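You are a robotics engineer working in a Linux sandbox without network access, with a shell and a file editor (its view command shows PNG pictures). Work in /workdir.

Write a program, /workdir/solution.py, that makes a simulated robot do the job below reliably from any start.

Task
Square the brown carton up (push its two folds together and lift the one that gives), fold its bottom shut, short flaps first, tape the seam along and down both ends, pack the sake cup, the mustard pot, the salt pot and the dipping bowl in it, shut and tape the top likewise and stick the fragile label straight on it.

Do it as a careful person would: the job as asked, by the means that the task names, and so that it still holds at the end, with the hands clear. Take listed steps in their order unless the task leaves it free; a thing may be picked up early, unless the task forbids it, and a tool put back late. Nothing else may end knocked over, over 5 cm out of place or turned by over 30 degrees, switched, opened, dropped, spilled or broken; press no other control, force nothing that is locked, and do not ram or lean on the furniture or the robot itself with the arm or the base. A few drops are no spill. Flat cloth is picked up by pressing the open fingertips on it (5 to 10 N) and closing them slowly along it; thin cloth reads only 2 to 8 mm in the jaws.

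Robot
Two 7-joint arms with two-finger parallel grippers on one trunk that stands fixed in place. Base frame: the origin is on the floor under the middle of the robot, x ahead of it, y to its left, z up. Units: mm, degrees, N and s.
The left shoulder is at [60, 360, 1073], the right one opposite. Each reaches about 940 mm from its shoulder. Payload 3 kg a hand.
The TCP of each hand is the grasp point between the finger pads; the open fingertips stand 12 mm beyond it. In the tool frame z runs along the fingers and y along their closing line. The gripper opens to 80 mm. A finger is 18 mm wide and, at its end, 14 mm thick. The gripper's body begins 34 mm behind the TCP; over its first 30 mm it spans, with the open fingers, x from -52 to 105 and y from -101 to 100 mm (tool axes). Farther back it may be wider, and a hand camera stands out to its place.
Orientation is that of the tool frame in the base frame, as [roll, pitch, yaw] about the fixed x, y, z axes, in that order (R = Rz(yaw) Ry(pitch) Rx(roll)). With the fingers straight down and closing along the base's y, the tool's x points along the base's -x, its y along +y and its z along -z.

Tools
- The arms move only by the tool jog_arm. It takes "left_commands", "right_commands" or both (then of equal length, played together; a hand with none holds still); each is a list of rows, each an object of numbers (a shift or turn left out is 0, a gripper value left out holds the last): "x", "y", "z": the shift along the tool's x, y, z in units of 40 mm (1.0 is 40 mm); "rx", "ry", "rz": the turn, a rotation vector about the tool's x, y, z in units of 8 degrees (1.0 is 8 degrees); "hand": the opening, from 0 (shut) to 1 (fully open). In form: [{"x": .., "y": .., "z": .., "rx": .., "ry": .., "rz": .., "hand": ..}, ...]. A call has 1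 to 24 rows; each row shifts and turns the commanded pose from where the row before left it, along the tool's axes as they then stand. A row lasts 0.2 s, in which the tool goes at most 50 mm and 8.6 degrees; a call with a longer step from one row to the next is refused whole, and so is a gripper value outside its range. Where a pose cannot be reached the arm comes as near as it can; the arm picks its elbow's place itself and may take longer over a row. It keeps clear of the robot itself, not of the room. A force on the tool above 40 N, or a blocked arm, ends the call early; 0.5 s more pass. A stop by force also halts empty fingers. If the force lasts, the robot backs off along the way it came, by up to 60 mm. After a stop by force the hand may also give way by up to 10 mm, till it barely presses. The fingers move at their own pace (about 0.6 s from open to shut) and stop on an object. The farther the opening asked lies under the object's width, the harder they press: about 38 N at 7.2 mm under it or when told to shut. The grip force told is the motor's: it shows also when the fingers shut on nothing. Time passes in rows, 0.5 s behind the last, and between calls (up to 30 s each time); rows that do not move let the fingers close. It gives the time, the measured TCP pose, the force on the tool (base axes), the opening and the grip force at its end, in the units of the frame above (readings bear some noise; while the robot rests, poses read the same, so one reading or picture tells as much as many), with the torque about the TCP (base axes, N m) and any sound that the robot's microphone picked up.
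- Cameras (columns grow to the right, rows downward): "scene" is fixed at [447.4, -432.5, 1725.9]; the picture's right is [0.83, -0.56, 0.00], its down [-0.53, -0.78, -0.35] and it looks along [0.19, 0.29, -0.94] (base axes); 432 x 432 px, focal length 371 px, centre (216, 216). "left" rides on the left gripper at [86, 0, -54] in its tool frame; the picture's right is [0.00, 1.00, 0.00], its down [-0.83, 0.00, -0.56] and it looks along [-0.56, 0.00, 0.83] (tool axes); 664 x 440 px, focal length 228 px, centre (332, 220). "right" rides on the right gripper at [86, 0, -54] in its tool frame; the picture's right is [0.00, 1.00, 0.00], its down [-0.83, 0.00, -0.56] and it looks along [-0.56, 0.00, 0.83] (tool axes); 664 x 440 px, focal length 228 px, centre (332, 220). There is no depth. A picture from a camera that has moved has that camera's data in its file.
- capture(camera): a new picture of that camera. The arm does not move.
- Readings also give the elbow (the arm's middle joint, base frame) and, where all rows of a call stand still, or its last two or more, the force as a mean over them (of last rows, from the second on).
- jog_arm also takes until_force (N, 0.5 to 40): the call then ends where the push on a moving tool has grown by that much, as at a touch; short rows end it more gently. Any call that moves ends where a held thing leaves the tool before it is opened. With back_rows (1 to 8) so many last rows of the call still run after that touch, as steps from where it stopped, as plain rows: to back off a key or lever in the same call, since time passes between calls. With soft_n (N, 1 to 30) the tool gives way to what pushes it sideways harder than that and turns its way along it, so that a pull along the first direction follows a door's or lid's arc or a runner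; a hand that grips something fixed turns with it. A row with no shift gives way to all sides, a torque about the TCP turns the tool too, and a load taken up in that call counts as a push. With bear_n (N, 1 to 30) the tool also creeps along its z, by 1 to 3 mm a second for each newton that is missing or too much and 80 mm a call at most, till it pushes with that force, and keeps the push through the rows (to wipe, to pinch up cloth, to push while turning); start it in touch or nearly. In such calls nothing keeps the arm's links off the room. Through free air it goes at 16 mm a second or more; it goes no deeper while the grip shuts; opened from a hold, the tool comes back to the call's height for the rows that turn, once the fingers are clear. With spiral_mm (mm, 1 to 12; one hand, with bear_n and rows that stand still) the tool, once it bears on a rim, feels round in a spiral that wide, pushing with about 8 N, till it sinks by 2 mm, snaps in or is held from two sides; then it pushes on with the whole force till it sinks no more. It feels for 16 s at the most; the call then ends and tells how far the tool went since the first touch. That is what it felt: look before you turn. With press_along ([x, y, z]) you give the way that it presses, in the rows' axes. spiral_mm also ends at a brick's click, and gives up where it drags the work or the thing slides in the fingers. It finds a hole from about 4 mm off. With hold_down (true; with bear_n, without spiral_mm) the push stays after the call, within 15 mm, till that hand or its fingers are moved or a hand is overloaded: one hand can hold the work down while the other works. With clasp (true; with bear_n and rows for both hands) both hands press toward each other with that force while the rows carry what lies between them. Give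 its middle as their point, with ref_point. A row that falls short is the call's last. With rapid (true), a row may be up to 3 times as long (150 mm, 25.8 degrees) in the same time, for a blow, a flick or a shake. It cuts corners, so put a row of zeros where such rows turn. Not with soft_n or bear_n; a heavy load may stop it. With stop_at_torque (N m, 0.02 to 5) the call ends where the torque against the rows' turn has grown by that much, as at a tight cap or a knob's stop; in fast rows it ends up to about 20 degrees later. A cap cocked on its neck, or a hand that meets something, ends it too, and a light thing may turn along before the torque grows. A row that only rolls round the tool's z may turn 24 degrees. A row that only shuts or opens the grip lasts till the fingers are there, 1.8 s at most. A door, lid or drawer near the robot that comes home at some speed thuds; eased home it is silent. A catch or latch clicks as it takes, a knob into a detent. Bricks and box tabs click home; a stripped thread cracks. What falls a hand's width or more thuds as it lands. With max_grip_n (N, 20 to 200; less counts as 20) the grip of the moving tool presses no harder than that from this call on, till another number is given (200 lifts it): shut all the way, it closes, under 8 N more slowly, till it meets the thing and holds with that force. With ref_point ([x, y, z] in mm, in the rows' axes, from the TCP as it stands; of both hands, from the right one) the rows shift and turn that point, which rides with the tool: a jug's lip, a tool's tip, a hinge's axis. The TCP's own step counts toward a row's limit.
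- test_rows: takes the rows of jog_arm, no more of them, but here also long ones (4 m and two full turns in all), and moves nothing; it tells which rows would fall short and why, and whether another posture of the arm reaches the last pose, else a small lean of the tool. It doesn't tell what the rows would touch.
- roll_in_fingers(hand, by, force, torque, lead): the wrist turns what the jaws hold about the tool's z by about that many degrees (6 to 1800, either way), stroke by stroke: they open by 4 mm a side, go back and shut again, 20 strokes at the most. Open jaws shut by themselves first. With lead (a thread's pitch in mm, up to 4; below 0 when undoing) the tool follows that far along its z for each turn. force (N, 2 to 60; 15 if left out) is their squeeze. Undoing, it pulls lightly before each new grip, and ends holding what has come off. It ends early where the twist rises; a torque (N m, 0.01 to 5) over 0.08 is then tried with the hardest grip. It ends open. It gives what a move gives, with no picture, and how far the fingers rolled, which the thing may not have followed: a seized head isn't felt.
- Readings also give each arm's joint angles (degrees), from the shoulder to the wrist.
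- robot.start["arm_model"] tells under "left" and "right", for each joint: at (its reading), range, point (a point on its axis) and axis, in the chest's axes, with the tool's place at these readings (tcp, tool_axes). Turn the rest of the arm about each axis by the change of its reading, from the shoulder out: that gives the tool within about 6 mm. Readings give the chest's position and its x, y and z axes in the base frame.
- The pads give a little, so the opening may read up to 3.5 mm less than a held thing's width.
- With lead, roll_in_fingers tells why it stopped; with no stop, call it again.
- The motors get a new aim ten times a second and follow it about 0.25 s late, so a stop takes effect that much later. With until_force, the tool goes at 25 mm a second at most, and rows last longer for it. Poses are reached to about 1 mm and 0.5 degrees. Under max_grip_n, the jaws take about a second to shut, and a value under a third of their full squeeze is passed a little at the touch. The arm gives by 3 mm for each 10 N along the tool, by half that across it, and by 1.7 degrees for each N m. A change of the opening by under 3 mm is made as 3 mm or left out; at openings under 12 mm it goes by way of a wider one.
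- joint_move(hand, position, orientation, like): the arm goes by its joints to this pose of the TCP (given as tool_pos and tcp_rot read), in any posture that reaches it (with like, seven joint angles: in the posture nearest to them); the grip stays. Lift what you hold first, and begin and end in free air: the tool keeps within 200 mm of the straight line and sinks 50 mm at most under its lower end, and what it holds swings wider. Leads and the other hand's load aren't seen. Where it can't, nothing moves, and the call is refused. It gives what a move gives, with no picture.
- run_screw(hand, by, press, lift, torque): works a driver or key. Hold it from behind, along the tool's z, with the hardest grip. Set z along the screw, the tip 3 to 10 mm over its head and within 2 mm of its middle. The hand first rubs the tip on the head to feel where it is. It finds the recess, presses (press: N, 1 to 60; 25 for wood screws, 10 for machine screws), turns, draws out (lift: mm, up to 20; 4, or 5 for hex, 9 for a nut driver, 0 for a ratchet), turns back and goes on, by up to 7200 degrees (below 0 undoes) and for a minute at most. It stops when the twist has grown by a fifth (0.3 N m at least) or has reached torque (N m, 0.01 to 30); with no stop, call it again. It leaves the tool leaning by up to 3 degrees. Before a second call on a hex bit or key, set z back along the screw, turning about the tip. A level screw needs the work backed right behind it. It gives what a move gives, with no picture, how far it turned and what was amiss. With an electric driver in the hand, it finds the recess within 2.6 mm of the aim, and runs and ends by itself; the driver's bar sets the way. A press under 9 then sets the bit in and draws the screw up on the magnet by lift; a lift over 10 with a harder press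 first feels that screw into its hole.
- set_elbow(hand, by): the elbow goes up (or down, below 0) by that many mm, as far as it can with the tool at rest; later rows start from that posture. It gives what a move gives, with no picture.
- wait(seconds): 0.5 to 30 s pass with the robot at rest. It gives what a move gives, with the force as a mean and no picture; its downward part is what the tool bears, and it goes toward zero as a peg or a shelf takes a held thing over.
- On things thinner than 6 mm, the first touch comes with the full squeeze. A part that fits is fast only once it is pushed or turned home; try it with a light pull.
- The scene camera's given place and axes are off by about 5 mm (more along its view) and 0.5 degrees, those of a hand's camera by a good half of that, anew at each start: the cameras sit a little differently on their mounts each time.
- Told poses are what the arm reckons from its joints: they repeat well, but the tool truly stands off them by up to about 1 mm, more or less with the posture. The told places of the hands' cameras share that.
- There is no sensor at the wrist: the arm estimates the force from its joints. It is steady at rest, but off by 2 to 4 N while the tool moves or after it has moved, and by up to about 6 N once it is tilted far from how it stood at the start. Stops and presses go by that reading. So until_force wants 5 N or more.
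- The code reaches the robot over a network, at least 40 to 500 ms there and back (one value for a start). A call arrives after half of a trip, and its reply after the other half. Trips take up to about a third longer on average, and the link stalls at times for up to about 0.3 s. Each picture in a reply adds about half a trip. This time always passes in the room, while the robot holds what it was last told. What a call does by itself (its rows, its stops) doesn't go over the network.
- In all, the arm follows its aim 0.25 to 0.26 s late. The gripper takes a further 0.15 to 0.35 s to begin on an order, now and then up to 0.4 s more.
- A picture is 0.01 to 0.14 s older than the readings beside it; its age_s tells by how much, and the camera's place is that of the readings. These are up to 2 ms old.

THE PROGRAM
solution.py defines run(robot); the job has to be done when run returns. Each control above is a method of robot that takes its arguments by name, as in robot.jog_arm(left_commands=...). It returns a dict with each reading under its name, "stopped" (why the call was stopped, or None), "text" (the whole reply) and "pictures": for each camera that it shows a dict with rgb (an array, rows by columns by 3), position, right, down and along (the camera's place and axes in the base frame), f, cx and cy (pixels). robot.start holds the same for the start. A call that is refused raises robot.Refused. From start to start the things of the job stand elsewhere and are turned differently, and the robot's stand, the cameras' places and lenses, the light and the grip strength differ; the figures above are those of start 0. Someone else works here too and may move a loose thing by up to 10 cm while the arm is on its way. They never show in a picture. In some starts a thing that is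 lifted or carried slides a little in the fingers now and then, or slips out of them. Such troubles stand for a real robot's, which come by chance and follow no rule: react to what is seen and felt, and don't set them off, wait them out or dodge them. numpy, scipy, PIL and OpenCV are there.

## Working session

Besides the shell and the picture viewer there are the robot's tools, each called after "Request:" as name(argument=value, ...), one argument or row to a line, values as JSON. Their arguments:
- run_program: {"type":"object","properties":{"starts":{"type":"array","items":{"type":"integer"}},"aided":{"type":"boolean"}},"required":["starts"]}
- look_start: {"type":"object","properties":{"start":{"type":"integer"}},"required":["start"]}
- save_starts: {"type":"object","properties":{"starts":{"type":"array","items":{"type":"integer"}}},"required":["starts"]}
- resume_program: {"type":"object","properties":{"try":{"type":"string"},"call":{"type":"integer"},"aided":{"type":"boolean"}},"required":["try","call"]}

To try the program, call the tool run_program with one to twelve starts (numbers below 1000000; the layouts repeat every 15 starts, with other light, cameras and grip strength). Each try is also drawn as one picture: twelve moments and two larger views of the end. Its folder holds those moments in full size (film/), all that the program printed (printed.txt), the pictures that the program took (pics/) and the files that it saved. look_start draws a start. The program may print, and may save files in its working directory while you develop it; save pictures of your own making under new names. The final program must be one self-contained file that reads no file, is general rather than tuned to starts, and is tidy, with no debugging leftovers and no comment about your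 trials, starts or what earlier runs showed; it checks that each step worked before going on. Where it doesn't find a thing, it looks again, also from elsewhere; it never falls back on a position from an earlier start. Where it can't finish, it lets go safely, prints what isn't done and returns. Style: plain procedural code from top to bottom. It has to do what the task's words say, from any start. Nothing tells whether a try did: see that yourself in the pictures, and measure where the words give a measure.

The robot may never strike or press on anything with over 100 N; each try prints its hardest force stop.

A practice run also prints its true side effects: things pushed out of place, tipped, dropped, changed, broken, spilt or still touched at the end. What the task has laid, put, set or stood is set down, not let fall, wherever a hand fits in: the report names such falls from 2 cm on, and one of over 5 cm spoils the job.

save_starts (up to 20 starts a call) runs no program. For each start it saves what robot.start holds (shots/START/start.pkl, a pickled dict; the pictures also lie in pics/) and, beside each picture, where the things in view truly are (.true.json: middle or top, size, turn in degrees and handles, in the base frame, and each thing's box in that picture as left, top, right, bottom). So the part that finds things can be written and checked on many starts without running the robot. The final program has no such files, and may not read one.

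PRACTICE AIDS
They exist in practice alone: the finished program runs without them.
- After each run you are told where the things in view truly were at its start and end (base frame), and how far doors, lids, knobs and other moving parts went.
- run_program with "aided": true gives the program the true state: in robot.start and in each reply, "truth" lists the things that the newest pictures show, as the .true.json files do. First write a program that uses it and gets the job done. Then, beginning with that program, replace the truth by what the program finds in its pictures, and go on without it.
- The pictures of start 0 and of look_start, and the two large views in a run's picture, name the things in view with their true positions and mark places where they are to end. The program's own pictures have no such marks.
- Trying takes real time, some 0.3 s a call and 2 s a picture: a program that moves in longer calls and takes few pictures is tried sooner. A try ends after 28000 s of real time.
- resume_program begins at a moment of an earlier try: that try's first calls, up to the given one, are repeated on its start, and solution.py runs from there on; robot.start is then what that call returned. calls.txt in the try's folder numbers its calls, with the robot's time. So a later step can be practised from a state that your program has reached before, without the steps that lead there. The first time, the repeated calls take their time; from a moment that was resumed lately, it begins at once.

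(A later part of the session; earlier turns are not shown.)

```bash
cd /workdir; cat src/i_tape.py src/k_label.py; cat dev/build
```

```text
# ---------------------------------------------------------------- tape

def gun_grip(place, lift=0, opening=None):
    return local(place, GUN_GRIP, -17, 29 + lift), tilted(place[2] + 180, GUN_TILT), opening


def gun_room(pose):
    """The room that the right hand has there from the paper roll and from the carton."""
    carton = solid(state["box"], HALF_LENGTH + BOARD, HALF_WIDTH + BOARD, SKIRT + HEIGHT)
    return [gap_to(hand_balls("right", pose), [obstacle]).min() for obstacle in (fixtures()[-1], carton)]


def grippable(place, spare):
    """The nearest place at which the hand gets at the gun's handle with that much to spare."""
    while gun_room(gun_grip(place, 0, 56))[1] < spare - 3:
        place = place - Y * 2
    while gun_room(gun_grip(place, 0, 56))[0] < spare - 3:
        place = place + Y * 2
    while np.linalg.norm(wrist("right", gun_grip(place))[0] - shoulder("right")) > ARM - spare:
        place = place - X * 2
    return place


def locate_gun():
    for shift in (-130, -190):
        view = look_from("right", on_table(state["gun"], 300) + X * shift, tilted(180, 8))
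        place = find_gun([view], state["gun"], (110, 110, 40))
        if place is not None:
            if np.linalg.norm((place - state["gun"])[:2]) > 35:   # someone else has given it a new place
                state["gun home"] = place
            state["gun"] = place
            return place
    raise RuntimeError("the tape gun can't be seen")


def recover_gun():
    """Find the gun after it has slipped out of the fingers."""
    let_go("right", 56)
    views = [look_from("right", on_table((x, y), 380), tilted(180, tilt)) for x, y, tilt in ((700, -470, 28), (560, -420, 15))]
    place = find_gun(views, (730, -450, 55), (240, 220, 180))
    require(place is not None, "the tape gun fell and doesn't lie anywhere in sight")
    state["gun"] = place


def drag_gun(goal):
    """Slide the gun over the table: by the end of its handle if the hand has room there, else by its hub."""
    shift = (goal - state["gun"]) * (1, 1, 0)
    grip = shifted(gun_grip(state["gun"], 0, 56), -90 * toward(state["gun"][2]))
    if min(gun_room(grip) + gun_room(shifted(grip, shift))) < 3:
        drag(local(state["gun"], 36, 9.5, 57), shift)
    else:
        travel("right", shifted(grip, Z * 45), 160)
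        if not move(right=grip, mm=8, until_force=12) and 19 < shut("right", 200) < 25:
            with suppress(Slip):
                move(right=shifted(aim("right"), shift), mm=8)
        let_go("right", 56)
    state["gun"] = goal


def take_gun():
    """Grip the gun's handle and lift it. Gives the place to put it back in."""
    for _ in range(8):
        place = locate_gun()
        if (grippable(place, 3) != place).any():
            drag_gun(grippable(place, 12))
            continue
        travel("right", gun_grip(place, 45, 56), 160)
        if not move(right=gun_grip(place), mm=8, until_force=12) and 19 < shut("right", 200) < 25:
            rest = grippable(state["gun home"], 8)
            state["taken at"]["right"] = gun_grip(rest)
            move(right=[gun_grip(place, 60), gun_grip((*rest[:2], place[2]), 120), gun_grip(rest, 150)], mm=10)
            return rest
        let_go("right", 56)
    raise RuntimeError("the tape gun could not be picked up")


def lay_gun(place):
    move(right=gun_grip(place, 12), mm=20)
    move(right=gun_grip(place, -6), mm=2, until_force=7)
    let_go("right", 56)
    move(right=gun_grip(place, 150), mm=20)
    state["gun"] = place


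def return_gun():
    for _ in range(3):
        if np.linalg.norm((locate_gun() - state["gun home"])[:2]) < 30:
            return
        drag_gun(state["gun home"] + (state["gun"] - state["gun home"]) * 0.15)
    raise RuntimeError("the tape gun isn't back in its place")


def gun_at(u, z, lean, w=0):
    """The pose that has the gun's roller at (u, w, z) of the carton, its handle leaning toward the robot."""
    along = toward(state["box"][2])
    nose, back = along * sin(lean) - Z * cos(lean), along * cos(lean) + Z * sin(lean)
    R = axes(np.cross(back, nose), back) @ turn(Y, GUN_TILT)
    return on_box(u, w, z) - nose * (143 - GUN_GRIP) + back * 33, R, None


def feel_wall(us, z, lean):
    """Edge the roller through these u till the tape is heard to take on an end of the carton, or that end is felt.
    Gives the u at which it bears lightly."""
    way, pushes, state["heard"] = np.sign(us[-1] - us[0]), [], ""
    for u in us:
        move(right=gun_at(u, z, lean), mm=3)
        pushes.append(-way * force("right") @ toward(state["box"][2]))
        if "rip" in state["heard"] or len(pushes) > 2 and pushes[-1] - min(pushes[1:]) > 5.5:
            return u + way
    raise RuntimeError("the tape gun doesn't feel the carton's end")


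def begin_strip(top):
    """Roll the tape up the far end and to the middle of the seam. Gives the u of that end as the roller felt it and
    the roller's height, or None if the tape broke."""
    move(right=[gun_at(150, top + 30, 5), gun_at(135, top - 45, 5)], mm=25, deg=6)
    weight = force("right")[2]
    end = feel_wall(range(131, 95, -2), top - 45, 5) - 6
    move(right=gun_at(end + 6, top, 5), mm=5)
    move(right=[gun_at(end + 7 * cos(a), top + 7 * sin(a), 5 + a / 9) for a in (30, 60, 90)] + [gun_at(end - 8, top + 7, 15)], mm=3)
    level = top + 7
    while force("right")[2] - weight < 11 and level > top - 2:
        level -= 1
        move(right=gun_at(end - 8, level, 15), mm=3)
    move(right=gun_at(0, level, 15), mm=6)
    if "rip" in state["heard"] and "snap" not in state["heard"]:
        return end, level
    move(right=gun_at(0, top + 40, 5), mm=10)
    return None


def end_strip(top, far_end, level):
    """Roll the tape on and down the near end, and tip the gun till its blade cuts. False if it broke before."""
    end = far_end - 2 * (HALF_LENGTH + BOARD)
    move(right=[gun_at(u, level - 1, lean) for u, lean in ((-40, 30), (-80, 45), (end, 55))], mm=10, deg=3)
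    corner = [gun_at(end - off, top + up, lean) for off, up, lean in ((5, 5.5, 62), (10, 3, 69), (17, -2, 76), (17, -9, 76))]
    move(shifted(aim("left"), -Z * 4), corner, mm=4)
    whole = "snap" not in state["heard"]
    wall = feel_wall(end + np.arange(-16, 6, 1.2), top - 9, 76)
    move(right=gun_at(wall + 1.5, top - 48, 76), mm=3)
    move(right=[gun_at(wall + 0.5, top - 48, lean) for lean in range(70, 39, -5)], mm=6)
    move(right=[gun_at(-160, top - 48, 37), gun_at(-160, top + 40, 20)], mm=10)
    return whole


def taped(top):
    """Look at the carton from both ends: does the tape run along the seam and down both of them?"""
    views, end = [], HALF_LENGTH + BOARD
    for hand, side in zip(HANDS, (-1, 1)):
        views.append(look_from(hand, on_box(230 * side, 0, top + 140), tilted(state["box"][2] + 90 - 90 * side)))
        travel(hand, station(hand, state["box"]), 260)

    def orange(view, u, z):
        shade = sample(view, vec(*[on_box(u, w, z) for w in (-10, 0, 10, -50, -40, 40, 50)]), 1.5)
        return np.median(shade[:3, 1:3].sum(1)) - np.median(shade[3:, 1:3].sum(1)) > 0.12

    return (all(orange(views[0], u, top) or orange(views[1], u, top) for u in range(-90, 91, 30))
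            and all(orange(view, side * end, top - depth) for view, side in zip(views, (-1, 1)) for depth in (15, 35)))


def hold_beside_seam(top):
    press = tips_at(on_box(0, 50, top - 7), tilted(state["box"][2] + 90, -42), 70, edge=9)
    move(left=shifted(aim("left"), Z * 15), mm=5)
    move(left=[shifted(aim("left"), Z * 50 + toward(state["box"][2] + 90) * 80), shifted(press, Z * 30)], mm=20)
    move(left=press, mm=5)


def lay_strip(top):
    """While the left hand holds the carton, tape it from its far end to its near end, and lay the gun down."""
    rest = take_gun()
    halfway = between("right", gun_grip(rest, 250), gun_at(60, top + 40, 5, -170), 0.5)
    move(right=[halfway, gun_at(150, top + 30, 5, -150)], mm=25, deg=6)
    begun = begin_strip(top) or begin_strip(top)
    require(begun, "the tape doesn't take on the carton")
    hold_beside_seam(top)
    whole = end_strip(top, *begun)
    move(right=[gun_at(-40, top + 40, 5, -170), halfway, gun_grip(rest, 150)], mm=25, deg=6)
    lay_gun(rest)
    return whole


def tape_seam(base):
    for attempt in range(6):
        try:
            whole = lay_strip(base + HEIGHT)
        except Slip:
            recover_gun()
            continue
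        move(left=shifted(aim("left"), Z * 80 + toward(state["box"][2] + 90) * 40), mm=20)
        locate_box(base, 90, 90)
        if (whole or attempt > 1) and taped(base + HEIGHT):
            return
        hold_beside_seam(base + HEIGHT)
    raise RuntimeError("the tape doesn't cover the seam and both ends")


# ---------------------------------------------------------------- the label

def label_pinch(point, heading, style, opening=None):
    """The left hand's pose with its fingertips at point, one over the other, pointing down toward heading. The style
    gives the camera's side (1 is left) and how far the wrist is swung to the right in the plane of the pads."""
    side, swing = style
    R = turn(toward(heading + 90), -50) @ tilted(heading + 90 * side)
    return point - R[:, 2] * 12, turn(R[:, 1], side * swing) @ R, opening


def locate_label():
    for x, heading in ((720, 150), (660, 180)):
        view = look_from("left", on_table((x, state["label"][1]), 300), tilted(heading, 10))
        place = find_label([view], state["label"], (110, 110, 30))
        if place is not None:
            state["label"] = place
            return place
    raise RuntimeError("the label can't be seen on its feeder")


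def peel_label(bite):
    """Pinch that much of the label's free end in a style that keeps clear of the paper roll, lift it off and tell the style."""
    def room(style):
        pose = label_pinch(local(place, -66, 0, FEEDER + 3), place[2], style, 36)
        return min(8, *gap_to(hand_balls("left", pose), fixtures()[3:]))

    place = locate_label()
    style = max(((1, 0), (1, 10), (-1, 0), (-1, 10), (-1, 20), (-1, 28)), key=room)
    travel("left", label_pinch(local(place, -72, 0, FEEDER + 12), place[2], style, 36), 240)
    move(left=[label_pinch(local(place, u, 0, FEEDER + z), place[2], style) for u, z in ((-66, 3), (bite - 61, 3), (bite - 57, 8))], mm=5)
    shut("left", 20)
    move(left=label_pinch(local(place, -90, 0, 150), place[2], style), mm=4)
    move(left=label_pinch(local(place, -110, 0, 240), place[2], style), mm=15)
    return style


def lay_label(style):
    """Touch the carton with the label's far edge and lower the rest about it. The glue clings to the fingers,
    so the right hand holds the label down while they draw off."""
    heading = state["box"][2]
    arc = [label_pinch(on_box(57 - 100 * cos(a), LABEL_ASIDE, HEIGHT + 100 * sin(a)), heading, style)
           for a in np.linspace(55, 15 + 0.3 * style[1], 5)]
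    press = tips_at(on_box(46, LABEL_ASIDE, HEIGHT - 3), tilted(heading - 70, -35), 12, edge=9)
    move(left=shifted(arc[0], Z * 40), mm=20)
    move(left=arc[0], mm=8)
    move(left=arc[1:], mm=4)
    travel("right", shifted(press, toward(heading - 70) * 120 + Z * 70), 260)
    move(right=shifted(press, Z * 14), mm=15)
    move(right=press, mm=3)
    let_go("left", 13)
    move(left=shifted(aim("left"), Z * 14 - toward(heading) * 30), mm=3)
    move(left=shifted(aim("left"), Z * 60 - toward(heading) * 30, 80), mm=8)
    move(right=shifted(press, toward(heading - 70) * 20 + Z * 70), mm=10)


def label_on_box():
    move(*[station(hand, state["box"]) for hand in HANDS])
    return find_label([look(hand) for hand in HANDS], (*on_box(0, LABEL_ASIDE, 0)[:2], state["box"][2]), (40, 40, 30), HEIGHT)


def stick_label():
    stand_aside("right")
    for bite in (16, 18, 20, 17):
        try:
            lay_label(peel_label(bite))
        except Slip:
            move(left=lifted(aim("left"), 80, 36), mm=8)
        place = label_on_box()
        if place is not None:
            break
    require(place is not None, "the label didn't get onto the carton")
    dabs = [tips_at(local(place, u, w, HEIGHT + z), tilted(place[2] + 180), 24)
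            for w, direction in ((-8, 1), (8, -1)) for u in np.linspace(48, -48, 7)[::direction] for z in (7, -3, -3, -3, 7)]
    travel("right", shifted(dabs[0], Z * 25), 200)
    move(right=dabs, mm=5)
    move(right=shifted(dabs[-1], Z * 80), mm=20)
    place = label_on_box()
    require(place is not None and abs(place[2] - state["box"][2]) < 5, "the label isn't straight")


#!/usr/bin/env python3
"""build [from=RUN:stage[:first]] [last=stage] [only=a,b] [add=file]"""
import sys,glob,base64,pickle,py_compile
o=dict(a.split('=') for a in sys.argv[1:]); s=''.join(open(f).read() for f in sorted(glob.glob('/workdir/src/[a-y]_*.py')))
saved=first=None
if 'from' in o:
    r,st,*f=o['from'].split(':'); first=f[0] if f else st; saved=[]
    for p in sorted(p for x in r.split(',') for p in glob.glob(f'/workdir/runs/{x}'+('' if '_' in x else '*')+f'/at_{st}.pkl')):
        b=open(p,'rb').read(); saved.append(base64.b64encode(b).decode()); print('resume',p.split('/')[-2],'call',pickle.loads(b)['n'])
if 'add' in o: s+=open('/workdir/dev/'+o['add']).read()
watch=[w for w in open('/workdir/dev/watch').read().split() if f'def {w}(' in s]
s+=f"\nSAVED={saved!r}\nFIRST={first!r}\nLAST={o.get('last')!r}\nONLY={o['only'].split(',') if 'only' in o else None!r}\nWATCH={watch!r}\n"+open('/workdir/dev/harness.py').read()
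open('/workdir/solution.py','w').write(s); py_compile.compile('/workdir/solution.py',doraise=True); print('built',s.count('\n'))
```

```bash
cd /workdir; dev/build; cat dev/harness.py; cat dev/watch; cat dev/lg; cat dev/tp
```

```text
built 1548


# ================================================================ development harness
import pickle, base64, sys, traceback
D={'n':0,'T':{},'log':[],'views':[]}
def _truth():
    T=D['T']; seen=D.get('seen',()); s=''
    for n,t in sorted(T.items()):
        if n not in seen: continue
        if n=='brown carton': s+=f" C{[int(a) for a in t['centre']]}/{t['yaw']:.0f}/{t['tilt']}".replace(', ',',')
        elif n.startswith('brown carton'):
            if 'now' in t and abs(t['now'])>1.5 and not ('bottom' in n and abs(t['now']-90)<1) and n[13:] not in('back wall','right wall'): s+=' '+''.join(w[0] for w in n.split()[2:4])+f"={t['now']:.0f}"
        elif 'centre' in t:
            k=(tuple(t['centre']),t.get('tilt'))
            if D.get('last',{}).get(n)!=k: s+=f" {n.split()[-1 if 'pot' not in n else 0][:4]}{[int(a) for a in t['centre']]}".replace(', ',',')+(f"/{t['yaw']:.0f}" if n not in POTS else '')+(f"t{t['tilt']}" if t.get('tilt') else '')
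            D.setdefault('last',{})[n]=k
    return s
def _true_box():
    T=D['T']; c=T['brown carton']; yaw=(c['yaw']+135)%180-135
    for a,b in (('brown carton','brown carton back wall'),('brown carton left wall','brown carton right wall')):
        if a in D['seen2'] and b in D['seen2']: return vec(*(vec(*T[a]['centre'])+T[b]['centre'])[:2]/2,yaw)
def say(*a): D['log'].append(' '.join(str(x) for x in a)); open('log.txt','a').write(D['log'][-1]+'\n')
_call=call
def call(name,**kw):
    r=_call(name,**kw); D['n']+=1
    tr=[t for t in r.get('truth',[]) or [] if isinstance(t,dict)]
    for t in tr: D['T'][t['name']]=t
    D['seen2']=set(D.get('seen',()))|{t['name'] for t in tr}; D['seen']={t['name'] for t in tr}
    f=sys._getframe(1)
    while f.f_code.co_name in ('move','<dictcomp>','move_one','move_both','travel','look','<listcomp>','shut','let_go'): f=f.f_back
    s=f"{D['n']} {f.f_code.co_name}:{f.f_lineno-f.f_code.co_firstlineno}"
    if name=='capture': s+=' cap '+kw['camera']
    else:
        for h in HANDS:
            if h+'_commands' in kw or name!='jog_arm': s+=f" {h[0].upper()}{np.round(force(h)).astype(int).tolist()}w{width(h):.0f}".replace(', ',',')
        s+=' '+' '.join(l[:130] for l in r['text'].split('\n') if not (l.startswith(('time_s','left_','right_','chest','stops so')) or 'joints allow' in l or 'picture' in l))
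        D.setdefault('q',[]).append((D['n'],f.f_code.co_name,*[state['reading'][h+'_joint angles'] for h in HANDS],*[width(h) for h in HANDS]))
    for h in HANDS:
        p,R,_=measured(h); rel=None
        if state['reading'][h+'_grasp_force']>8:
            for t in tr:
                if 'carton' not in t['name'] and 'feeder' not in t['name'] and 'centre' in t and np.linalg.norm(t['centre']-p)<(25 if t['name'] in POTS else 70):
                    rel=R.T@(t['centre']-p); old=D.get('rel'+h)
                    if old is not None and np.linalg.norm(rel-old)>2.2: s+=f" SLID {t['name']} {rel-old} stop"
        if rel is not None or state['reading'][h+'_grasp_force']<8: D['rel'+h]=rel
    say(s+_truth()); return r
_move=move
def move(left=None,right=None,**k):
    r=_move(left,right,**k)
    for h,w in zip(HANDS,(left,right)):
        e=measured(h)[0]-aim(h)[0]
        if w is not None and np.linalg.norm(e)>2.5: say(f"   OFF {h} {e}")
    return r
def _wrap(name):
    g=globals()[name]
    def w(*a,**k):
        r=g(*a,**k); s=f"   {name} {[x for x in a if isinstance(x,str)]} -> {r}"
        if name=='find_box' and 'brown carton' in D['T']: s+=f" true {_true_box()}"
        say(s.replace('array','').replace('np.float64','').replace('np.float32','')); return r
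    globals()[name]=w
np.set_printoptions(precision=1,suppress=True,linewidth=200)
for _n in WATCH: _wrap(_n)
def run(robot):
    import time; say('t0',time.time())
    state.update(robot=robot,reading=robot.start,heard='',mount={}); state['taken at']={}; state['shifted']=[]
    state['aim']={h:measured(h) for h in HANDS}
    if SAVED: d=min((pickle.loads(base64.b64decode(x)) for x in SAVED),key=lambda d:sum(np.linalg.norm(d.get('now',d['aim'])[h][0]-measured(h)[0])*(1 if h=='right' or 'now' in d else .1) for h in HANDS)); say('picked',d['n']); D['n']=d.pop('n'); state.update(d)
    names=[s.__name__ for s in STEPS]
    try:
        for n in (ONLY or names[names.index(FIRST or names[0]):names.index(LAST or names[-1])+1]):
            pickle.dump(dict({k:v for k,v in state.items() if k not in('robot','reading')},n=D['n'],now={h:measured(h) for h in HANDS}),open(f'at_{n}.pkl','wb'))
            say('==',n,D['n']); globals()[n]()
        pickle.dump(dict({k:v for k,v in state.items() if k not in('robot','reading')},n=D['n'],now={h:measured(h) for h in HANDS}),open(f'at_end.pkl','wb'))
        print('OK to',n,D['n'])
    except Exception as e:
        print('FAILED in',n,D['n'],repr(e)[:200]); say(' '.join(f'{f.name}:{f.lineno}' for f in traceback.extract_tb(e.__traceback__)))
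        for c in ('left','right','scene'): call('capture',camera=c)
    pickle.dump(D,open('dev.pkl','wb'))
find_box find_flat find_gun find_pot find_label feel_table pick_pot taped begin_strip feel_wall
 hook_pot
#!/usr/bin/env python3
# lg run [from-pattern] [to-pattern]: compact log, only changed truth
import sys,glob,re,os
a=sys.argv[1:]+[None]*2; d=sorted(glob.glob(f'/workdir/runs/{a[0]}' if '_' in a[0] else f'/workdir/runs/{a[0]}*'))[-1]; on=a[1] is None; last={}; n=0
for l in open(d+'/log.txt'):
    l=l.rstrip(); on=on or bool(re.search(a[1],l))
    l=re.sub(r'stopped in row (\d+) \(.*as was asked; the commanded pose now lies on the row.s \w*',r'TOUCH\1',l); l=re.sub(r'; the commanded pose is now the \w+ ?o?n?e?|\(the readings are from after the stop\)|approached as far as the arm can: ','',l)
    o=[];ch=False
    for t in l.split():
        m=re.match(r'(C\[|\w\w=)',t)
        if m:
            if last.get(m[1])==t: continue
            last[m[1]]=t; ch=True
        elif re.match(r'[a-z]{3,4}\[',t): ch=True
        o.append(t)
    l=' '.join(o)
    if not on: continue
    if not ch and (' cap ' in l or re.search(r'stand_aside|locate_box:|search_pots:',l)) and 'stop' not in l and 'reach' not in l: continue
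    if os.environ.get('C') and not ch and re.match(r'\d',l) and not re.search('stop|reach|heard|TOUCH',l): continue
    print(l[:int(os.environ.get('W',150))]); n+=1
    if n>=int(os.environ.get('N',70)) or (a[2] and re.search(a[2],l)): break
#!/usr/bin/env python3
# tp run...: one line per strip
import re,sys,glob
for d in sorted(p for a in sys.argv[1:] for p in glob.glob(f'/workdir/runs/{a}'+('' if '_' in a else '*'))):
  out='';fw=[]; s=d.split('start')[-1]
  for l in open(d+'/log.txt'):
    m=re.search(r'feel_wall:\d+ R\[(-?\d+),(-?\d+)',l)
    if m: fw.append(int(m[1])*.94-int(m[2])*.34)
    elif 'feel_wall []' in l: b=fw[0]; out+=f" [{len(fw)}:{fw[-1]-b:.0f}@{float(l.split('->')[1]):.0f}]"; fw=[]
    elif re.search(r'begin_strip:(6|7|12) |end_strip:[389] ',l):
        m=re.search(r'R\[(-?\d+),(-?\d+),(-?\d+)\]w(\d+)',l); out+=f" {int(m[1])*.94-int(m[2])*.34-b:.0f},{m[3]}"+'r'*l.count(' rip')+'S'*l.count('snap')
    elif 'taped []' in l: print(s,out,l.split()[-1]); out=''
    elif 'SLID red' in l or 'left the tool' in l or 'its limit' in l: print(s,l[:100].strip())
  if out: print(s,out)
```

Request:
run_program(
  starts=[16,19,26,2,3,5],
  aided=true,
)

```text
start 16: the program ran to its end; ended at 1031 s after 403 calls; force stops 0; side effects: none; picture: runs/067_start16/film.png
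truly, at the start (base frame, mm): brown carton middle [714.0, -143.0, 742.0], turned -80.0 degrees; sake cup middle [595.0, 59.0, 760.0], turned -89.0 degrees; brown carton inside top [670.0, -151.0, 818.0], turned -80.0 degrees; mustard pot middle [776.0, 181.0, 761.0], turned 35.0 degrees; salt pot middle [687.0, 32.0, 759.0], turned -87.0 degrees; dipping bowl middle [888.0, -37.0, 757.0], turned 157.0 degrees; fragile label middle [903.0, 106.0, 815.0], turned -105.0 degrees; brown carton back bottom flap middle [653.0, -307.0, 751.0], turned to 0.0 degrees (shut 90.0, open 0.0); brown carton front bottom flap middle [626.0, -159.0, 742.0], turned to 0.0 degrees (shut 90.0, open 0.0); brown carton left bottom flap middle [625.0, -129.0, 748.0], turned to 0.0 degrees (shut 90.0, open 0.0); brown carton back wall middle [740.0, -291.0, 751.0], turned to 178.0 degrees (shut 90.0, open 0.0); brown carton left wall middle [708.0, -114.0, 748.0], turned to 2.0 degrees (shut 90.0, open 0.0); label feeder middle [928.0, 100.0, 777.0], turned -105.0 degrees; brown carton back top flap middle [828.0, -275.0, 751.0], turned to 0.0 degrees (shut 90.0, open 0.0)
truly, at the end (base frame, mm): brown carton middle [651.0, -253.0, 792.0], turned 159.0 degrees; fragile label middle [677.0, -145.0, 845.0], turned -111.0 degrees; red tape gun middle [854.0, -586.0, 769.0], turned -13.0 degrees; brown carton right top flap middle [612.0, -154.0, 839.0], turned to 89.9 degrees (shut 90.0, open 0.0); brown carton back top flap middle [686.0, -143.0, 843.0], turned to 90.2 degrees (shut 90.0, open 0.0); brown carton right wall middle [575.0, -142.0, 792.0], turned to 87.6 degrees (shut 90.0, open 0.0); brown carton front top flap middle [664.0, -217.0, 843.0], turned to 90.2 degrees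 (shut 90.0, open 0.0); brown carton back wall middle [700.0, -107.0, 792.0], turned to 92.4 degrees (shut 90.0, open 0.0); brown carton left top flap middle [739.0, -206.0, 839.0], turned to 89.9 degrees (shut 90.0, open 0.0); brown carton left wall middle [775.0, -218.0, 792.0], turned to 87.6 degrees (shut 90.0, open 0.0); scrap crock middle [1170.0, -600.0, 824.0], turned -90.0 degrees; carton leaflet middle [1043.0, -242.0, 873.0], turned -92.0 degrees
truly, parts that move: brown carton back bottom flap turns from 90 (shut) to 0 (open) degrees: 0 at the start, -0.9 to 90.3 on the way, 90 at the end; brown carton front bottom flap turns from 90 (shut) to 0 (open) degrees: 0 at the start, 0 to 90.3 on the way, 90 at the end; brown carton left bottom flap turns from 90 (shut) to 0 (open) degrees: 0 at the start, 0 to 144.2 on the way, 89.7 at the end; brown carton back wall turns from 90 (shut) to 0 (open) degrees: 178 at the start, 46 to 178 on the way, 92.4 at the end; brown carton left wall turns from 90 (shut) to 0 (open) degrees: 2 at the start, 2 to 134 on the way, 87.6 at the end; brown carton back top flap turns from 90 (shut) to 0 (open) degrees: 0 at the start, -88.3 to 90.3 on the way, 90.2 at the end; brown carton front top flap turns from 90 (shut) to 0 (open) degrees: 0 at the start, -88.9 to 90.4 on the way, 90.2 at the end; brown carton left top flap turns from 90 (shut) to 0 (open) degrees: 0 at the start, -61.2 to 126.7 on the way, 89.9 at the end
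OK to return_gun 403

start 19: the program ran to its end; ended at 1079 s after 412 calls; force stops 0; side effects: none; picture: runs/067_start19/film.png
truly, at the start (base frame, mm): brown carton middle [740.0, 25.0, 742.0], turned -90.0 degrees; sake cup middle [583.0, 235.0, 760.0], turned -5.0 degrees; brown carton inside top [695.0, 25.0, 818.0], turned -90.0 degrees; mustard pot middle [771.0, 281.0, 761.0], turned 44.0 degrees; salt pot middle [793.0, 163.0, 759.0], turned -165.0 degrees; dipping bowl middle [798.0, 399.0, 757.0], turned 105.0 degrees; fragile label middle [860.0, 280.0, 815.0], turned -90.0 degrees; brown carton back bottom flap middle [651.0, -125.0, 751.0], turned to 0.0 degrees (shut 90.0, open 0.0); brown carton back wall middle [740.0, -125.0, 751.0], turned to 178.0 degrees (shut 90.0, open 0.0); brown carton back top flap middle [829.0, -125.0, 751.0], turned to 0.0 degrees (shut 90.0, open 0.0); brown carton front bottom flap middle [651.0, 25.0, 742.0], turned to 0.0 degrees (shut 90.0, open 0.0); brown carton left bottom flap middle [655.0, 55.0, 748.0], turned to 0.0 degrees (shut 90.0, open 0.0); brown carton left wall middle [740.0, 55.0, 748.0], turned to 2.0 degrees (shut 90.0, open 0.0); red tape gun middle [774.0, -391.0, 769.0], turned 10.0 degrees; label feeder middle [886.0, 280.0, 777.0], turned -90.0 degrees; brown carton front top flap middle [829.0, 25.0, 742.0], turned to 0.0 degrees (shut 90.0, open 0.0)
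truly, at the end (base frame, mm): brown carton middle [654.0, -251.0, 792.0], turned 159.0 degrees; fragile label middle [685.0, -142.0, 845.0], turned -111.0 degrees; red tape gun middle [773.0, -390.0, 769.0], turned 10.0 degrees; brown carton front top flap middle [667.0, -215.0, 843.0], turned to 90.2 degrees (shut 90.0, open 0.0); brown carton left top flap middle [742.0, -203.0, 839.0], turned to 89.9 degrees (shut 90.0, open 0.0); brown carton left wall middle [778.0, -215.0, 792.0], turned to 87.5 degrees (shut 90.0, open 0.0); brown carton right top flap middle [614.0, -152.0, 839.0], turned to 89.9 degrees (shut 90.0, open 0.0); brown carton back top flap middle [689.0, -141.0, 843.0], turned to 90.2 degrees (shut 90.0, open 0.0); brown carton right wall middle [578.0, -140.0, 792.0], turned to 87.5 degrees (shut 90.0, open 0.0); brown carton back wall middle [702.0, -105.0, 792.0], turned to 92.5 degrees (shut 90.0, open 0.0)
truly, parts that move: brown carton back bottom flap turns from 90 (shut) to 0 (open) degrees: 0 at the start, -0.1 to 90.3 on the way, 90 at the end; brown carton back wall turns from 90 (shut) to 0 (open) degrees: 178 at the start, 45.7 to 178 on the way, 92.5 at the end; brown carton back top flap turns from 90 (shut) to 0 (open) degrees: 0 at the start, -88.7 to 90.3 on the way, 90.2 at the end; brown carton front bottom flap turns from 90 (shut) to 0 (open) degrees: 0 at the start, -0.4 to 90.3 on the way, 90 at the end; brown carton left bottom flap turns from 90 (shut) to 0 (open) degrees: 0 at the start, 0 to 145.7 on the way, 89.7 at the end; brown carton left wall turns from 90 (shut) to 0 (open) degrees: 2 at the start, 2 to 134.3 on the way, 87.5 at the end; brown carton front top flap turns from 90 (shut) to 0 (open) degrees: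 0 at the start, -89.4 to 90.5 on the way, 90.2 at the end; brown carton left top flap turns from 90 (shut) to 0 (open) degrees: 0 at the start, -60.3 to 126.2 on the way, 89.9 at the end
OK to return_gun 412

start 26: the program ran to its end; ended at 353 s after 118 calls; force stops 0; side effects: pk carton back bottom is still touched; pk carton front bottom is still touched; picture: runs/067_start26/film.png
truly, at the start (base frame, mm): brown carton middle [687.0, -265.0, 742.0], turned -99.0 degrees; sake cup middle [650.0, 71.0, 760.0], turned 91.0 degrees; brown carton inside top [643.0, -258.0, 818.0], turned -99.0 degrees; mustard pot middle [824.0, -88.0, 761.0], turned 101.0 degrees; salt pot middle [781.0, -2.0, 759.0], turned -56.0 degrees; dipping bowl middle [711.0, 185.0, 757.0], turned 124.0 degrees; fragile label middle [899.0, 46.0, 815.0], turned -91.0 degrees; brown carton back bottom flap middle [575.0, -399.0, 751.0], turned to 0.0 degrees (shut 90.0, open 0.0); brown carton front bottom flap middle [599.0, -251.0, 742.0], turned to 0.0 degrees (shut 90.0, open 0.0); brown carton left bottom flap middle [608.0, -222.0, 748.0], turned to 0.0 degrees (shut 90.0, open 0.0); brown carton back wall middle [663.0, -413.0, 751.0], turned to 178.0 degrees (shut 90.0, open 0.0); label feeder middle [925.0, 46.0, 777.0], turned -91.0 degrees; brown carton left wall middle [692.0, -235.0, 748.0], turned to 2.0 degrees (shut 90.0, open 0.0); brown carton back top flap middle [751.0, -427.0, 751.0], turned to 0.0 degrees (shut 90.0, open 0.0)
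truly, at the end (base frame, mm): brown carton middle [646.0, -250.0, 866.0], turned -20.0 degrees; brown carton inside top [673.0, -178.0, 911.0], turned -20.0 degrees; mustard pot middle [758.0, 95.0, 761.0], turned 132.0 degrees; salt pot middle [781.0, -2.0, 759.0], turned -56.0 degrees; dipping bowl middle [711.0, 185.0, 757.0], turned 124.0 degrees; fragile label middle [899.0, 46.0, 815.0], turned -91.0 degrees; brown carton left bottom flap middle [611.0, -157.0, 913.0], turned to 89.6 degrees (shut 90.0, open 0.0); brown carton front bottom flap middle [659.0, -214.0, 919.0], turned to 86.8 degrees (shut 90.0, open 0.0); brown carton back bottom flap middle [692.0, -144.0, 919.0], turned to 86.8 degrees (shut 90.0, open 0.0); brown carton left wall middle [575.0, -142.0, 866.0], turned to 87.4 degrees (shut 90.0, open 0.0); brown carton back wall middle [705.0, -108.0, 866.0], turned to 92.6 degrees (shut 90.0, open 0.0); brown carton right bottom flap middle [741.0, -201.0, 913.0], turned to 89.6 degrees (shut 90.0, open 0.0); brown carton left top flap middle [575.0, -142.0, 782.0], turned to 0.0 degrees (shut 90.0, open 0.0); brown carton right wall middle [776.0, -216.0, 866.0], turned to 87.4 degrees (shut 90.0, open 0.0); brown carton front top flap middle [647.0, -250.0, 778.0], turned to 0.8 degrees (shut 90.0, open 0.0); brown carton right top flap middle [776.0, -216.0, 782.0], turned to -0.0 degrees (shut 90.0, open 0.0)
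truly, parts that move: brown carton back bottom flap turns from 90 (shut) to 0 (open) degrees: 0 at the start, -0.8 to 90.3 on the way, 86.8 at the end; brown carton front bottom flap turns from 90 (shut) to 0 (open) degrees: 0 at the start, -0.4 to 90.3 on the way, 86.8 at the end; brown carton left bottom flap turns from 90 (shut) to 0 (open) degrees: 0 at the start, 0 to 144.7 on the way, 89.6 at the end; brown carton back wall turns from 90 (shut) to 0 (open) degrees: 178 at the start, 45.4 to 178 on the way, 92.6 at the end; brown carton left wall turns from 90 (shut) to 0 (open) degrees: 2 at the start, 2 to 134.6 on the way, 87.4 at the end; brown carton back top flap turns from 90 (shut) to 0 (open) degrees: 0 at the start, 0 to 0.8 on the way, 0.8 at the end; brown carton front top flap turns from 90 (shut) to 0 (open) degrees: 0 at the start, -0.2 to 1.4 on the way, 0.8 at the end; brown carton left top flap turns from 90 (shut) to 0 (open) degrees: 0 at the start, 0 to 0 on the way, 0 at the end
FAILED in tape_bottom 115 RuntimeError("the tape gun fell and doesn't lie anywhere in sight")

start 2: the program ran to its end; ended at 1221 s after 463 calls; force stops 0; side effects: none; picture: runs/067_start2/film.png
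truly, at the start (base frame, mm): brown carton middle [712.0, -91.0, 742.0], turned -84.0 degrees; sake cup middle [866.0, 35.0, 760.0], turned 104.0 degrees; brown carton inside top [668.0, -95.0, 818.0], turned -84.0 degrees; mustard pot middle [576.0, 194.0, 761.0], turned -72.0 degrees; salt pot middle [733.0, 301.0, 759.0], turned 41.0 degrees; dipping bowl middle [766.0, 90.0, 757.0], turned -19.0 degrees; fragile label middle [887.0, 215.0, 815.0], turned -108.0 degrees; brown carton back bottom flap middle [641.0, -249.0, 751.0], turned to 0.0 degrees (shut 90.0, open 0.0); brown carton back wall middle [729.0, -240.0, 751.0], turned to 178.0 degrees (shut 90.0, open 0.0); brown carton front bottom flap middle [624.0, -100.0, 742.0], turned to 0.0 degrees (shut 90.0, open 0.0); brown carton left bottom flap middle [625.0, -70.0, 748.0], turned to 0.0 degrees (shut 90.0, open 0.0); brown carton back top flap middle [817.0, -230.0, 751.0], turned to 0.0 degrees (shut 90.0, open 0.0); brown carton left wall middle [709.0, -61.0, 748.0], turned to 2.0 degrees (shut 90.0, open 0.0); brown carton front top flap middle [801.0, -81.0, 742.0], turned to 0.0 degrees (shut 90.0, open 0.0); brown carton left top flap middle [794.0, -51.0, 748.0], turned to 0.0 degrees (shut 90.0, open 0.0); red tape gun middle [755.0, -463.0, 769.0], turned 10.0 degrees
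truly, at the end (base frame, mm): brown carton middle [654.0, -251.0, 792.0], turned 160.0 degrees; fragile label middle [686.0, -143.0, 845.0], turned -111.0 degrees; red tape gun middle [752.0, -462.0, 769.0], turned 10.0 degrees; brown carton right top flap middle [614.0, -153.0, 839.0], turned to 89.9 degrees (shut 90.0, open 0.0); brown carton front top flap middle [667.0, -215.0, 843.0], turned to 90.1 degrees (shut 90.0, open 0.0); brown carton back top flap middle [688.0, -141.0, 843.0], turned to 90.2 degrees (shut 90.0, open 0.0); brown carton left top flap middle [742.0, -203.0, 839.0], turned to 89.9 degrees (shut 90.0, open 0.0); brown carton right wall middle [577.0, -141.0, 792.0], turned to 87.6 degrees (shut 90.0, open 0.0); brown carton left wall middle [778.0, -214.0, 792.0], turned to 87.6 degrees (shut 90.0, open 0.0); brown carton back wall middle [701.0, -105.0, 792.0], turned to 92.4 degrees (shut 90.0, open 0.0)
truly, parts that move: brown carton back bottom flap turns from 90 (shut) to 0 (open) degrees: 0 at the start, -1.5 to 90.3 on the way, 90 at the end; brown carton back wall turns from 90 (shut) to 0 (open) degrees: 178 at the start, 45.7 to 178 on the way, 92.4 at the end; brown carton front bottom flap turns from 90 (shut) to 0 (open) degrees: 0 at the start, -0.3 to 90.3 on the way, 90 at the end; brown carton left bottom flap turns from 90 (shut) to 0 (open) degrees: 0 at the start, 0 to 145.4 on the way, 89.7 at the end; brown carton back top flap turns from 90 (shut) to 0 (open) degrees: 0 at the start, -88.7 to 90.3 on the way, 90.2 at the end; brown carton left wall turns from 90 (shut) to 0 (open) degrees: 2 at the start, 2 to 134.3 on the way, 87.6 at the end; brown carton front top flap turns from 90 (shut) to 0 (open) degrees: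 0 at the start, -89.4 to 90.3 on the way, 90.1 at the end; brown carton left top flap turns from 90 (shut) to 0 (open) degrees: 0 at the start, -59.1 to 126 on the way, 89.9 at the end
OK to return_gun 463

start 3: the program ran to its end; ended at 1199 s after 428 calls; force stops 0; side effects: none; picture: runs/067_start3/film.png
truly, at the start (base frame, mm): brown carton middle [712.0, -45.0, 742.0], turned -81.0 degrees; sake cup middle [661.0, 130.0, 760.0], turned 135.0 degrees; brown carton inside top [668.0, -52.0, 818.0], turned -81.0 degrees; mustard pot middle [667.0, 344.0, 761.0], turned -2.0 degrees; salt pot middle [657.0, 258.0, 759.0], turned -162.0 degrees; dipping bowl middle [762.0, 151.0, 757.0], turned 83.0 degrees; fragile label middle [864.0, 264.0, 815.0], turned -66.0 degrees; brown carton back bottom flap middle [648.0, -207.0, 751.0], turned to 0.0 degrees (shut 90.0, open 0.0); brown carton back wall middle [736.0, -193.0, 751.0], turned to 178.0 degrees (shut 90.0, open 0.0); brown carton front bottom flap middle [624.0, -59.0, 742.0], turned to 0.0 degrees (shut 90.0, open 0.0); brown carton left bottom flap middle [623.0, -29.0, 748.0], turned to 0.0 degrees (shut 90.0, open 0.0); brown carton left wall middle [707.0, -15.0, 748.0], turned to 2.0 degrees (shut 90.0, open 0.0); brown carton back top flap middle [824.0, -179.0, 751.0], turned to 0.0 degrees (shut 90.0, open 0.0); brown carton front top flap middle [800.0, -31.0, 742.0], turned to 0.0 degrees (shut 90.0, open 0.0); brown carton left top flap middle [791.0, -2.0, 748.0], turned to 0.0 degrees (shut 90.0, open 0.0); red tape gun middle [738.0, -480.0, 769.0], turned 14.0 degrees
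truly, at the end (base frame, mm): brown carton middle [651.0, -251.0, 792.0], turned 159.0 degrees; fragile label middle [685.0, -145.0, 845.0], turned -111.0 degrees; red tape gun middle [738.0, -458.0, 769.0], turned 14.0 degrees; brown carton right top flap middle [613.0, -153.0, 839.0], turned to 89.9 degrees (shut 90.0, open 0.0); brown carton front top flap middle [665.0, -215.0, 843.0], turned to 90.2 degrees (shut 90.0, open 0.0); brown carton back top flap middle [688.0, -141.0, 843.0], turned to 90.2 degrees (shut 90.0, open 0.0); brown carton left top flap middle [740.0, -204.0, 839.0], turned to 89.9 degrees (shut 90.0, open 0.0); brown carton right wall middle [576.0, -140.0, 792.0], turned to 88.0 degrees (shut 90.0, open 0.0); brown carton left wall middle [776.0, -216.0, 792.0], turned to 88.0 degrees (shut 90.0, open 0.0); brown carton back wall middle [701.0, -105.0, 792.0], turned to 92.0 degrees (shut 90.0, open 0.0)
truly, parts that move: brown carton back bottom flap turns from 90 (shut) to 0 (open) degrees: 0 at the start, -0.5 to 90.3 on the way, 90 at the end; brown carton back wall turns from 90 (shut) to 0 (open) degrees: 178 at the start, 45.6 to 178 on the way, 92 at the end; brown carton front bottom flap turns from 90 (shut) to 0 (open) degrees: 0 at the start, 0 to 90.3 on the way, 90 at the end; brown carton left bottom flap turns from 90 (shut) to 0 (open) degrees: 0 at the start, 0 to 143.5 on the way, 89.7 at the end; brown carton left wall turns from 90 (shut) to 0 (open) degrees: 2 at the start, 2 to 134.4 on the way, 88 at the end; brown carton back top flap turns from 90 (shut) to 0 (open) degrees: 0 at the start, -87.7 to 90.3 on the way, 90.2 at the end; brown carton front top flap turns from 90 (shut) to 0 (open) degrees: 0 at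 the start, -88.6 to 90.5 on the way, 90.2 at the end; brown carton left top flap turns from 90 (shut) to 0 (open) degrees: 0 at the start, -59.2 to 127.5 on the way, 89.9 at the end
OK to return_gun 428

start 5: the program ran to its end; ended at 673 s after 246 calls; force stops 0; side effects: mustard pot was let fall 3 cm into its place; picture: runs/067_start5/film.png
truly, at the start (base frame, mm): brown carton middle [692.0, -90.0, 742.0], turned -97.0 degrees; sake cup middle [624.0, 100.0, 760.0], turned -112.0 degrees; brown carton inside top [648.0, -84.0, 818.0], turned -97.0 degrees; mustard pot middle [709.0, 166.0, 761.0], turned 99.0 degrees; salt pot middle [779.0, 75.0, 759.0], turned -42.0 degrees; dipping bowl middle [614.0, 308.0, 757.0], turned 28.0 degrees; fragile label middle [894.0, 219.0, 815.0], turned -106.0 degrees; brown carton back bottom flap middle [586.0, -228.0, 751.0], turned to 0.0 degrees (shut 90.0, open 0.0); brown carton back wall middle [674.0, -239.0, 751.0], turned to 178.0 degrees (shut 90.0, open 0.0); brown carton front bottom flap middle [604.0, -79.0, 742.0], turned to 0.0 degrees (shut 90.0, open 0.0); brown carton left bottom flap middle [611.0, -50.0, 748.0], turned to 0.0 degrees (shut 90.0, open 0.0); brown carton left wall middle [696.0, -60.0, 748.0], turned to 2.0 degrees (shut 90.0, open 0.0); brown carton back top flap middle [763.0, -249.0, 751.0], turned to 0.0 degrees (shut 90.0, open 0.0); brown carton front top flap middle [780.0, -100.0, 742.0], turned to 0.0 degrees (shut 90.0, open 0.0); brown carton left top flap middle [780.0, -70.0, 748.0], turned to 0.0 degrees (shut 90.0, open 0.0); red tape gun middle [771.0, -445.0, 769.0], turned 19.0 degrees
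truly, at the end (base frame, mm): brown carton middle [602.0, -226.0, 792.0], turned 86.0 degrees; sake cup middle [616.0, 131.0, 760.0], turned -111.0 degrees; brown carton inside top [679.0, -232.0, 748.0], turned 86.0 degrees; mustard pot middle [690.0, 224.0, 768.0], turned -91.0 degrees; salt pot middle [798.0, 109.0, 759.0], turned -28.0 degrees; dipping bowl middle [635.0, -301.0, 765.0], turned 103.0 degrees; fragile label middle [894.0, 219.0, 815.0], turned -106.0 degrees; brown carton right top flap middle [688.0, -105.0, 873.0], turned to -27.1 degrees (shut 90.0, open 0.0); brown carton left top flap middle [671.0, -353.0, 873.0], turned to -28.2 degrees (shut 90.0, open 0.0); brown carton right wall middle [688.0, -122.0, 792.0], turned to 87.5 degrees (shut 90.0, open 0.0); brown carton front top flap middle [576.0, -224.0, 870.0], turned to -44.2 degrees (shut 90.0, open 0.0); brown carton back top flap middle [782.0, -234.0, 871.0], turned to -43.4 degrees (shut 90.0, open 0.0); brown carton left wall middle [671.0, -335.0, 792.0], turned to 87.5 degrees (shut 90.0, open 0.0); label feeder middle [919.0, 212.0, 777.0], turned -106.0 degrees; brown carton right bottom flap middle [686.0, -161.0, 746.0], turned to 89.9 degrees (shut 90.0, open 0.0); brown carton back wall middle [756.0, -232.0, 792.0], turned to 92.5 degrees (shut 90.0, open 0.0)
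truly, parts that move: brown carton back bottom flap turns from 90 (shut) to 0 (open) degrees: 0 at the start, -0.3 to 90.3 on the way, 90.2 at the end; brown carton back wall turns from 90 (shut) to 0 (open) degrees: 178 at the start, 45.7 to 178 on the way, 92.5 at the end; brown carton front bottom flap turns from 90 (shut) to 0 (open) degrees: 0 at the start, -0.2 to 90.3 on the way, 90.1 at the end; brown carton left bottom flap turns from 90 (shut) to 0 (open) degrees: 0 at the start, 0 to 144.8 on the way, 89.9 at the end; brown carton left wall turns from 90 (shut) to 0 (open) degrees: 2 at the start, 2 to 134.3 on the way, 87.5 at the end; brown carton back top flap turns from 90 (shut) to 0 (open) degrees: 0 at the start, -87.8 to 1.5 on the way, -43.4 at the end; brown carton front top flap turns from 90 (shut) to 0 (open) degrees: 0 at the start, -88.6 to 1 on the way, -44.2 at the end; brown carton left top flap turns from 90 (shut) to 0 (open) degrees: 0 at the start, -59.7 to 0 on the way, -28.2 at the end
FAILED in pack_pots 243 RuntimeError("the mustard pot doesn't stand anywhere in sight")
```

```bash
cd /workdir; N=30 W=220 dev/lg 067_start26 '== tape_bottom'; echo; tail -40 runs/067_start5/log.txt | cut -c1-220; dev/tp 067
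```

```text
== tape_bottom 97
98 look_from:1 R[-1,0,1]w80
find_gun [] -> [ 752.2 -639.2 30. ]
100 drag:8 R[-2,0,0]w40
101 drag:9 R[-1,1,0]w40 TOUCH12 bb=88 fb=88
102 drag:10 R[-2,-3,7]w40 gun[751,-598,769]/30
OFF right [-0.1 -1.3 3.4]
103 drag:11 R[-1,-1,-1]w40
104 look_from:1 R[0,-1,0]w80
find_gun [] -> [ 752. -596.4 30.1]
106 take_gun:7 R[-1,0,0]w56
107 take_gun:8 R[-1,0,0]w56
108 take_gun:8 R[0,1,0]w22 gun[751,-597,769]/30
109 take_gun:11 R[-1,0,-5]w22 gun[751,-600,918]/30
110 lay_strip:4 R[-2,2,1]w0 heard: thud stopped in row 17 (right hand): the held thing left the tool bb=87 fb=87
111 recover_gun:2 R[-2,2,1]w56
112 look_from:1 R[-1,0,0]w80
114 look_from:1 R[0,0,1]w80 C[646,-250,867]/-20/90
find_gun [] -> None
run:1542 tape_bottom:1414 tape_seam:1243 recover_gun:1097 require:121
116 run:14 cap left C[646,-250,866]/-20/90

215 set_in:9 R[-1,0,8]w53  bt=-44 ft=-51 lt=-28 lw=88 bowl[637,-250,771]t17
   OFF right [2.7 1.4 3.1]
216 set_in:11 R[0,0,0]w64  bt=-44 ft=-51 lt=-28 lw=88 bowl[637,-251,764]t11
   OFF right [2.5 1.7 3.2]
217 set_in:12 R[0,0,-1]w64  bt=-44 ft=-44 lt=-28 lw=88
218 push_to_end:2 R[0,-1,0]w64  bt=-44 ft=-44 lt=-28 lw=88
219 push_to_end:3 R[0,-1,0]w0  bt=-44 ft=-44 lt=-28 lw=88
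220 push_to_end:4 R[-2,3,2]w0  bt=-43 ft=-44 lt=-28 lw=88 bowl[636,-272,765]t3
221 push_to_end:5 R[-1,0,0]w56  bt=-43 ft=-44 lt=-28 lw=88 bowl[635,-301,765]
222 push_to_end:6 R[1,0,-3]w46  bt=-43 ft=-44 lt=-28 lw=88
223 pack_pots:8 R[-1,0,-2]w46  bt=-43 ft=-44 lt=-28 lw=88
224 locate_box:3 L[0,-2,-1]w80 R[0,3,0]w80  bt=-43 ft=-44 lt=-28 lw=88
225 locate_box:4 cap left C[602,-226,792]/86/90 bt=-43 ft=-44 lt=-28 lw=88 rt=-27
226 locate_box:4 cap right C[602,-226,792]/86/90 bt=-43 ft=-44 lt=-28 lw=88 rt=-27
   find_box [] -> (([ 677.5, -227.8,  -94.2]), (0.5737221130341952)) true [ 679. -229.  -94.]
227 stand_aside:3 L[0,-2,-1]w80  C[602,-226,792]/86/90 bt=-43 ft=-44 lt=-28 lw=88 rt=-27
228 pick_pot:5 R[1,1,0]w80  C[602,-226,792]/86/90 bt=-43 ft=-44 rt=-27
229 pick_pot:6 cap right C[602,-226,792]/86/90 bt=-43 ft=-44 rt=-27
   find_pot ['mustard pot'] -> [708.8 166.    0. ]
230 pick_pot:12 R[1,1,0]w70  C[602,-226,792]/86/90 bt=-43 ft=-44 rt=-27
231 pick_pot:13 R[1,1,0]w54  C[602,-226,792]/86/90 bt=-43 ft=-44 rt=-27 must[709,165,761]
232 pick_pot:15 R[0,0,-2]w46 stopped in row 6 (right hand): the held thing left the tool; the commanded pose is now the measured one C[602,-226,792]/86/90 bt=-43 ft=-44 rt=-27 must[688,226,768]t131
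233 leave_pot:1 R[0,0,-2]w70  C[602,-226,792]/86/90 bt=-43 ft=-44 rt=-27 must[690,224,768]t126
234 leave_pot:2 R[1,1,-3]w70  C[602,-226,792]/86/90 bt=-43 ft=-44 rt=-27
235 stand_aside:3 R[-1,1,-2]w80  C[602,-226,792]/86/90 bt=-43 ft=-44 lt=-28 lw=88 rt=-27
236 stand_aside:3 R[1,0,1]w80  C[602,-226,792]/86/90 bt=-43 ft=-44 lt=-28 lw=88 rt=-27
237 look_from:1 L[1,-2,-1]w80  C[602,-226,792]/86/90 bt=-43 ft=-44 lt=-28 lw=88 rt=-27
238 look_from:2 cap left C[602,-226,792]/86/90 bt=-43 ft=-44 lt=-28 lw=88 rt=-27
239 look_from:1 L[0,-1,-2]w80  C[602,-226,792]/86/90 bt=-43 ft=-44 lt=-28 lw=88 rt=-27
240 look_from:2 cap left C[602,-226,792]/86/90 bt=-43 ft=-44 lt=-28 lw=88 rt=-27
241 look_from:1 L[-1,0,-1]w80  C[602,-226,792]/86/90 bt=-43 ft=-44 lt=-28 lw=88 rt=-27
242 look_from:1 L[-1,0,-2]w80  C[602,-226,792]/86/90 bt=-43 ft=-44 lt=-28 lw=88 rt=-27
243 look_from:2 cap left C[602,-226,792]/86/90 bt=-43 ft=-44 lt=-28 lw=88 rt=-27
   find_pot ['salt pot'] -> [796.5 109.    0. ]
   find_pot ['sake cup'] -> [615.2 131.    0. ]
   find_pot ['mustard pot'] -> None
run:1542 pack_pots:1307 set_in:1289 recover_pot:784 search_pots:664 require:121
244 run:14 cap left C[602,-226,792]/86/90 bt=-43 ft=-44 lt=-28 lw=88 rt=-27
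245 run:14 cap right C[602,-226,792]/86/90 bt=-43 ft=-44 lt=-28 lw=88 rt=-27
246 run:14 cap scene C[602,-226,792]/86/90 bt=-43 ft=-44 lt=-28 lw=88 rt=-27
16  [9:5@114] 4,-3r 1,5r 4,11rrr 1,3rrr [10:-5@-113] -5,-2rr -4,-4S True
16  [10:5@112] 1,-4r 1,0 3,11rrr 2,3rrrr [10:-4@-115] -4,-2rr -2,-4S True
19  [8:3@116] 4,-2r 2,3 5,10rrr 2,4rrr [6:-5@-116] -5,-4rr -2,-2S True
19  [10:3@112] 2,-2r 0,3r 2,14rrr -2,1rrrr [9:-2@-116] -3,-2rr -1,-1rrSSS True
2  [9:3@114] 1,-2r 0,2r 1,11rrr 0,2rrr [7:-4@-117] -7,-1rr -4,-4S True
2 318 lay_strip:4 R[-4,-2,-6]w22  SLID red tape gun [ 1.6 -2.   0.7] stop C[651,-251,792]/160/90 bt=90
2  [8:4@116] -2,-5 -1,-4 1,9rrr 0,2rrr [9:-3@-112] -6,-3rr -3,-5S False
2  [8:4@116] 1,-3r 2,1r 2,13rrr -1,2rrr [10:-6@-111] -8,-4rr -4,-4S True
26 110 lay_strip:4 R[-2,2,1]w0 heard: thud stopped in row 17 (right hand): the held thing left the tool
3  [10:5@112] 2,-2rr 1,4r 3,14rrr 1,0rrr [10:-5@-115] -5,-2rr -2,-4S True
3 379 lay_strip:9 R[-1,0,-2]w22  SLID red tape gun [-2.5 -0.9  0.5] stop C[651,-253,792]/159/90 bt=90
3  [9:5@114] 3,-1r 3,4r 2,6rrr 1,2rrr [9:-3@-114] -5,-3rr -3,-3S True
5  [9:4@114] 2,-5r -1,2r 0,7rrr 1,4rrr [7:0@-117] -4,-2rr -2,-4S True
5 232 pick_pot:15 R[0,0,-2]w46 stopped in row 6 (right hand): the held thing left the tool; the comman
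```

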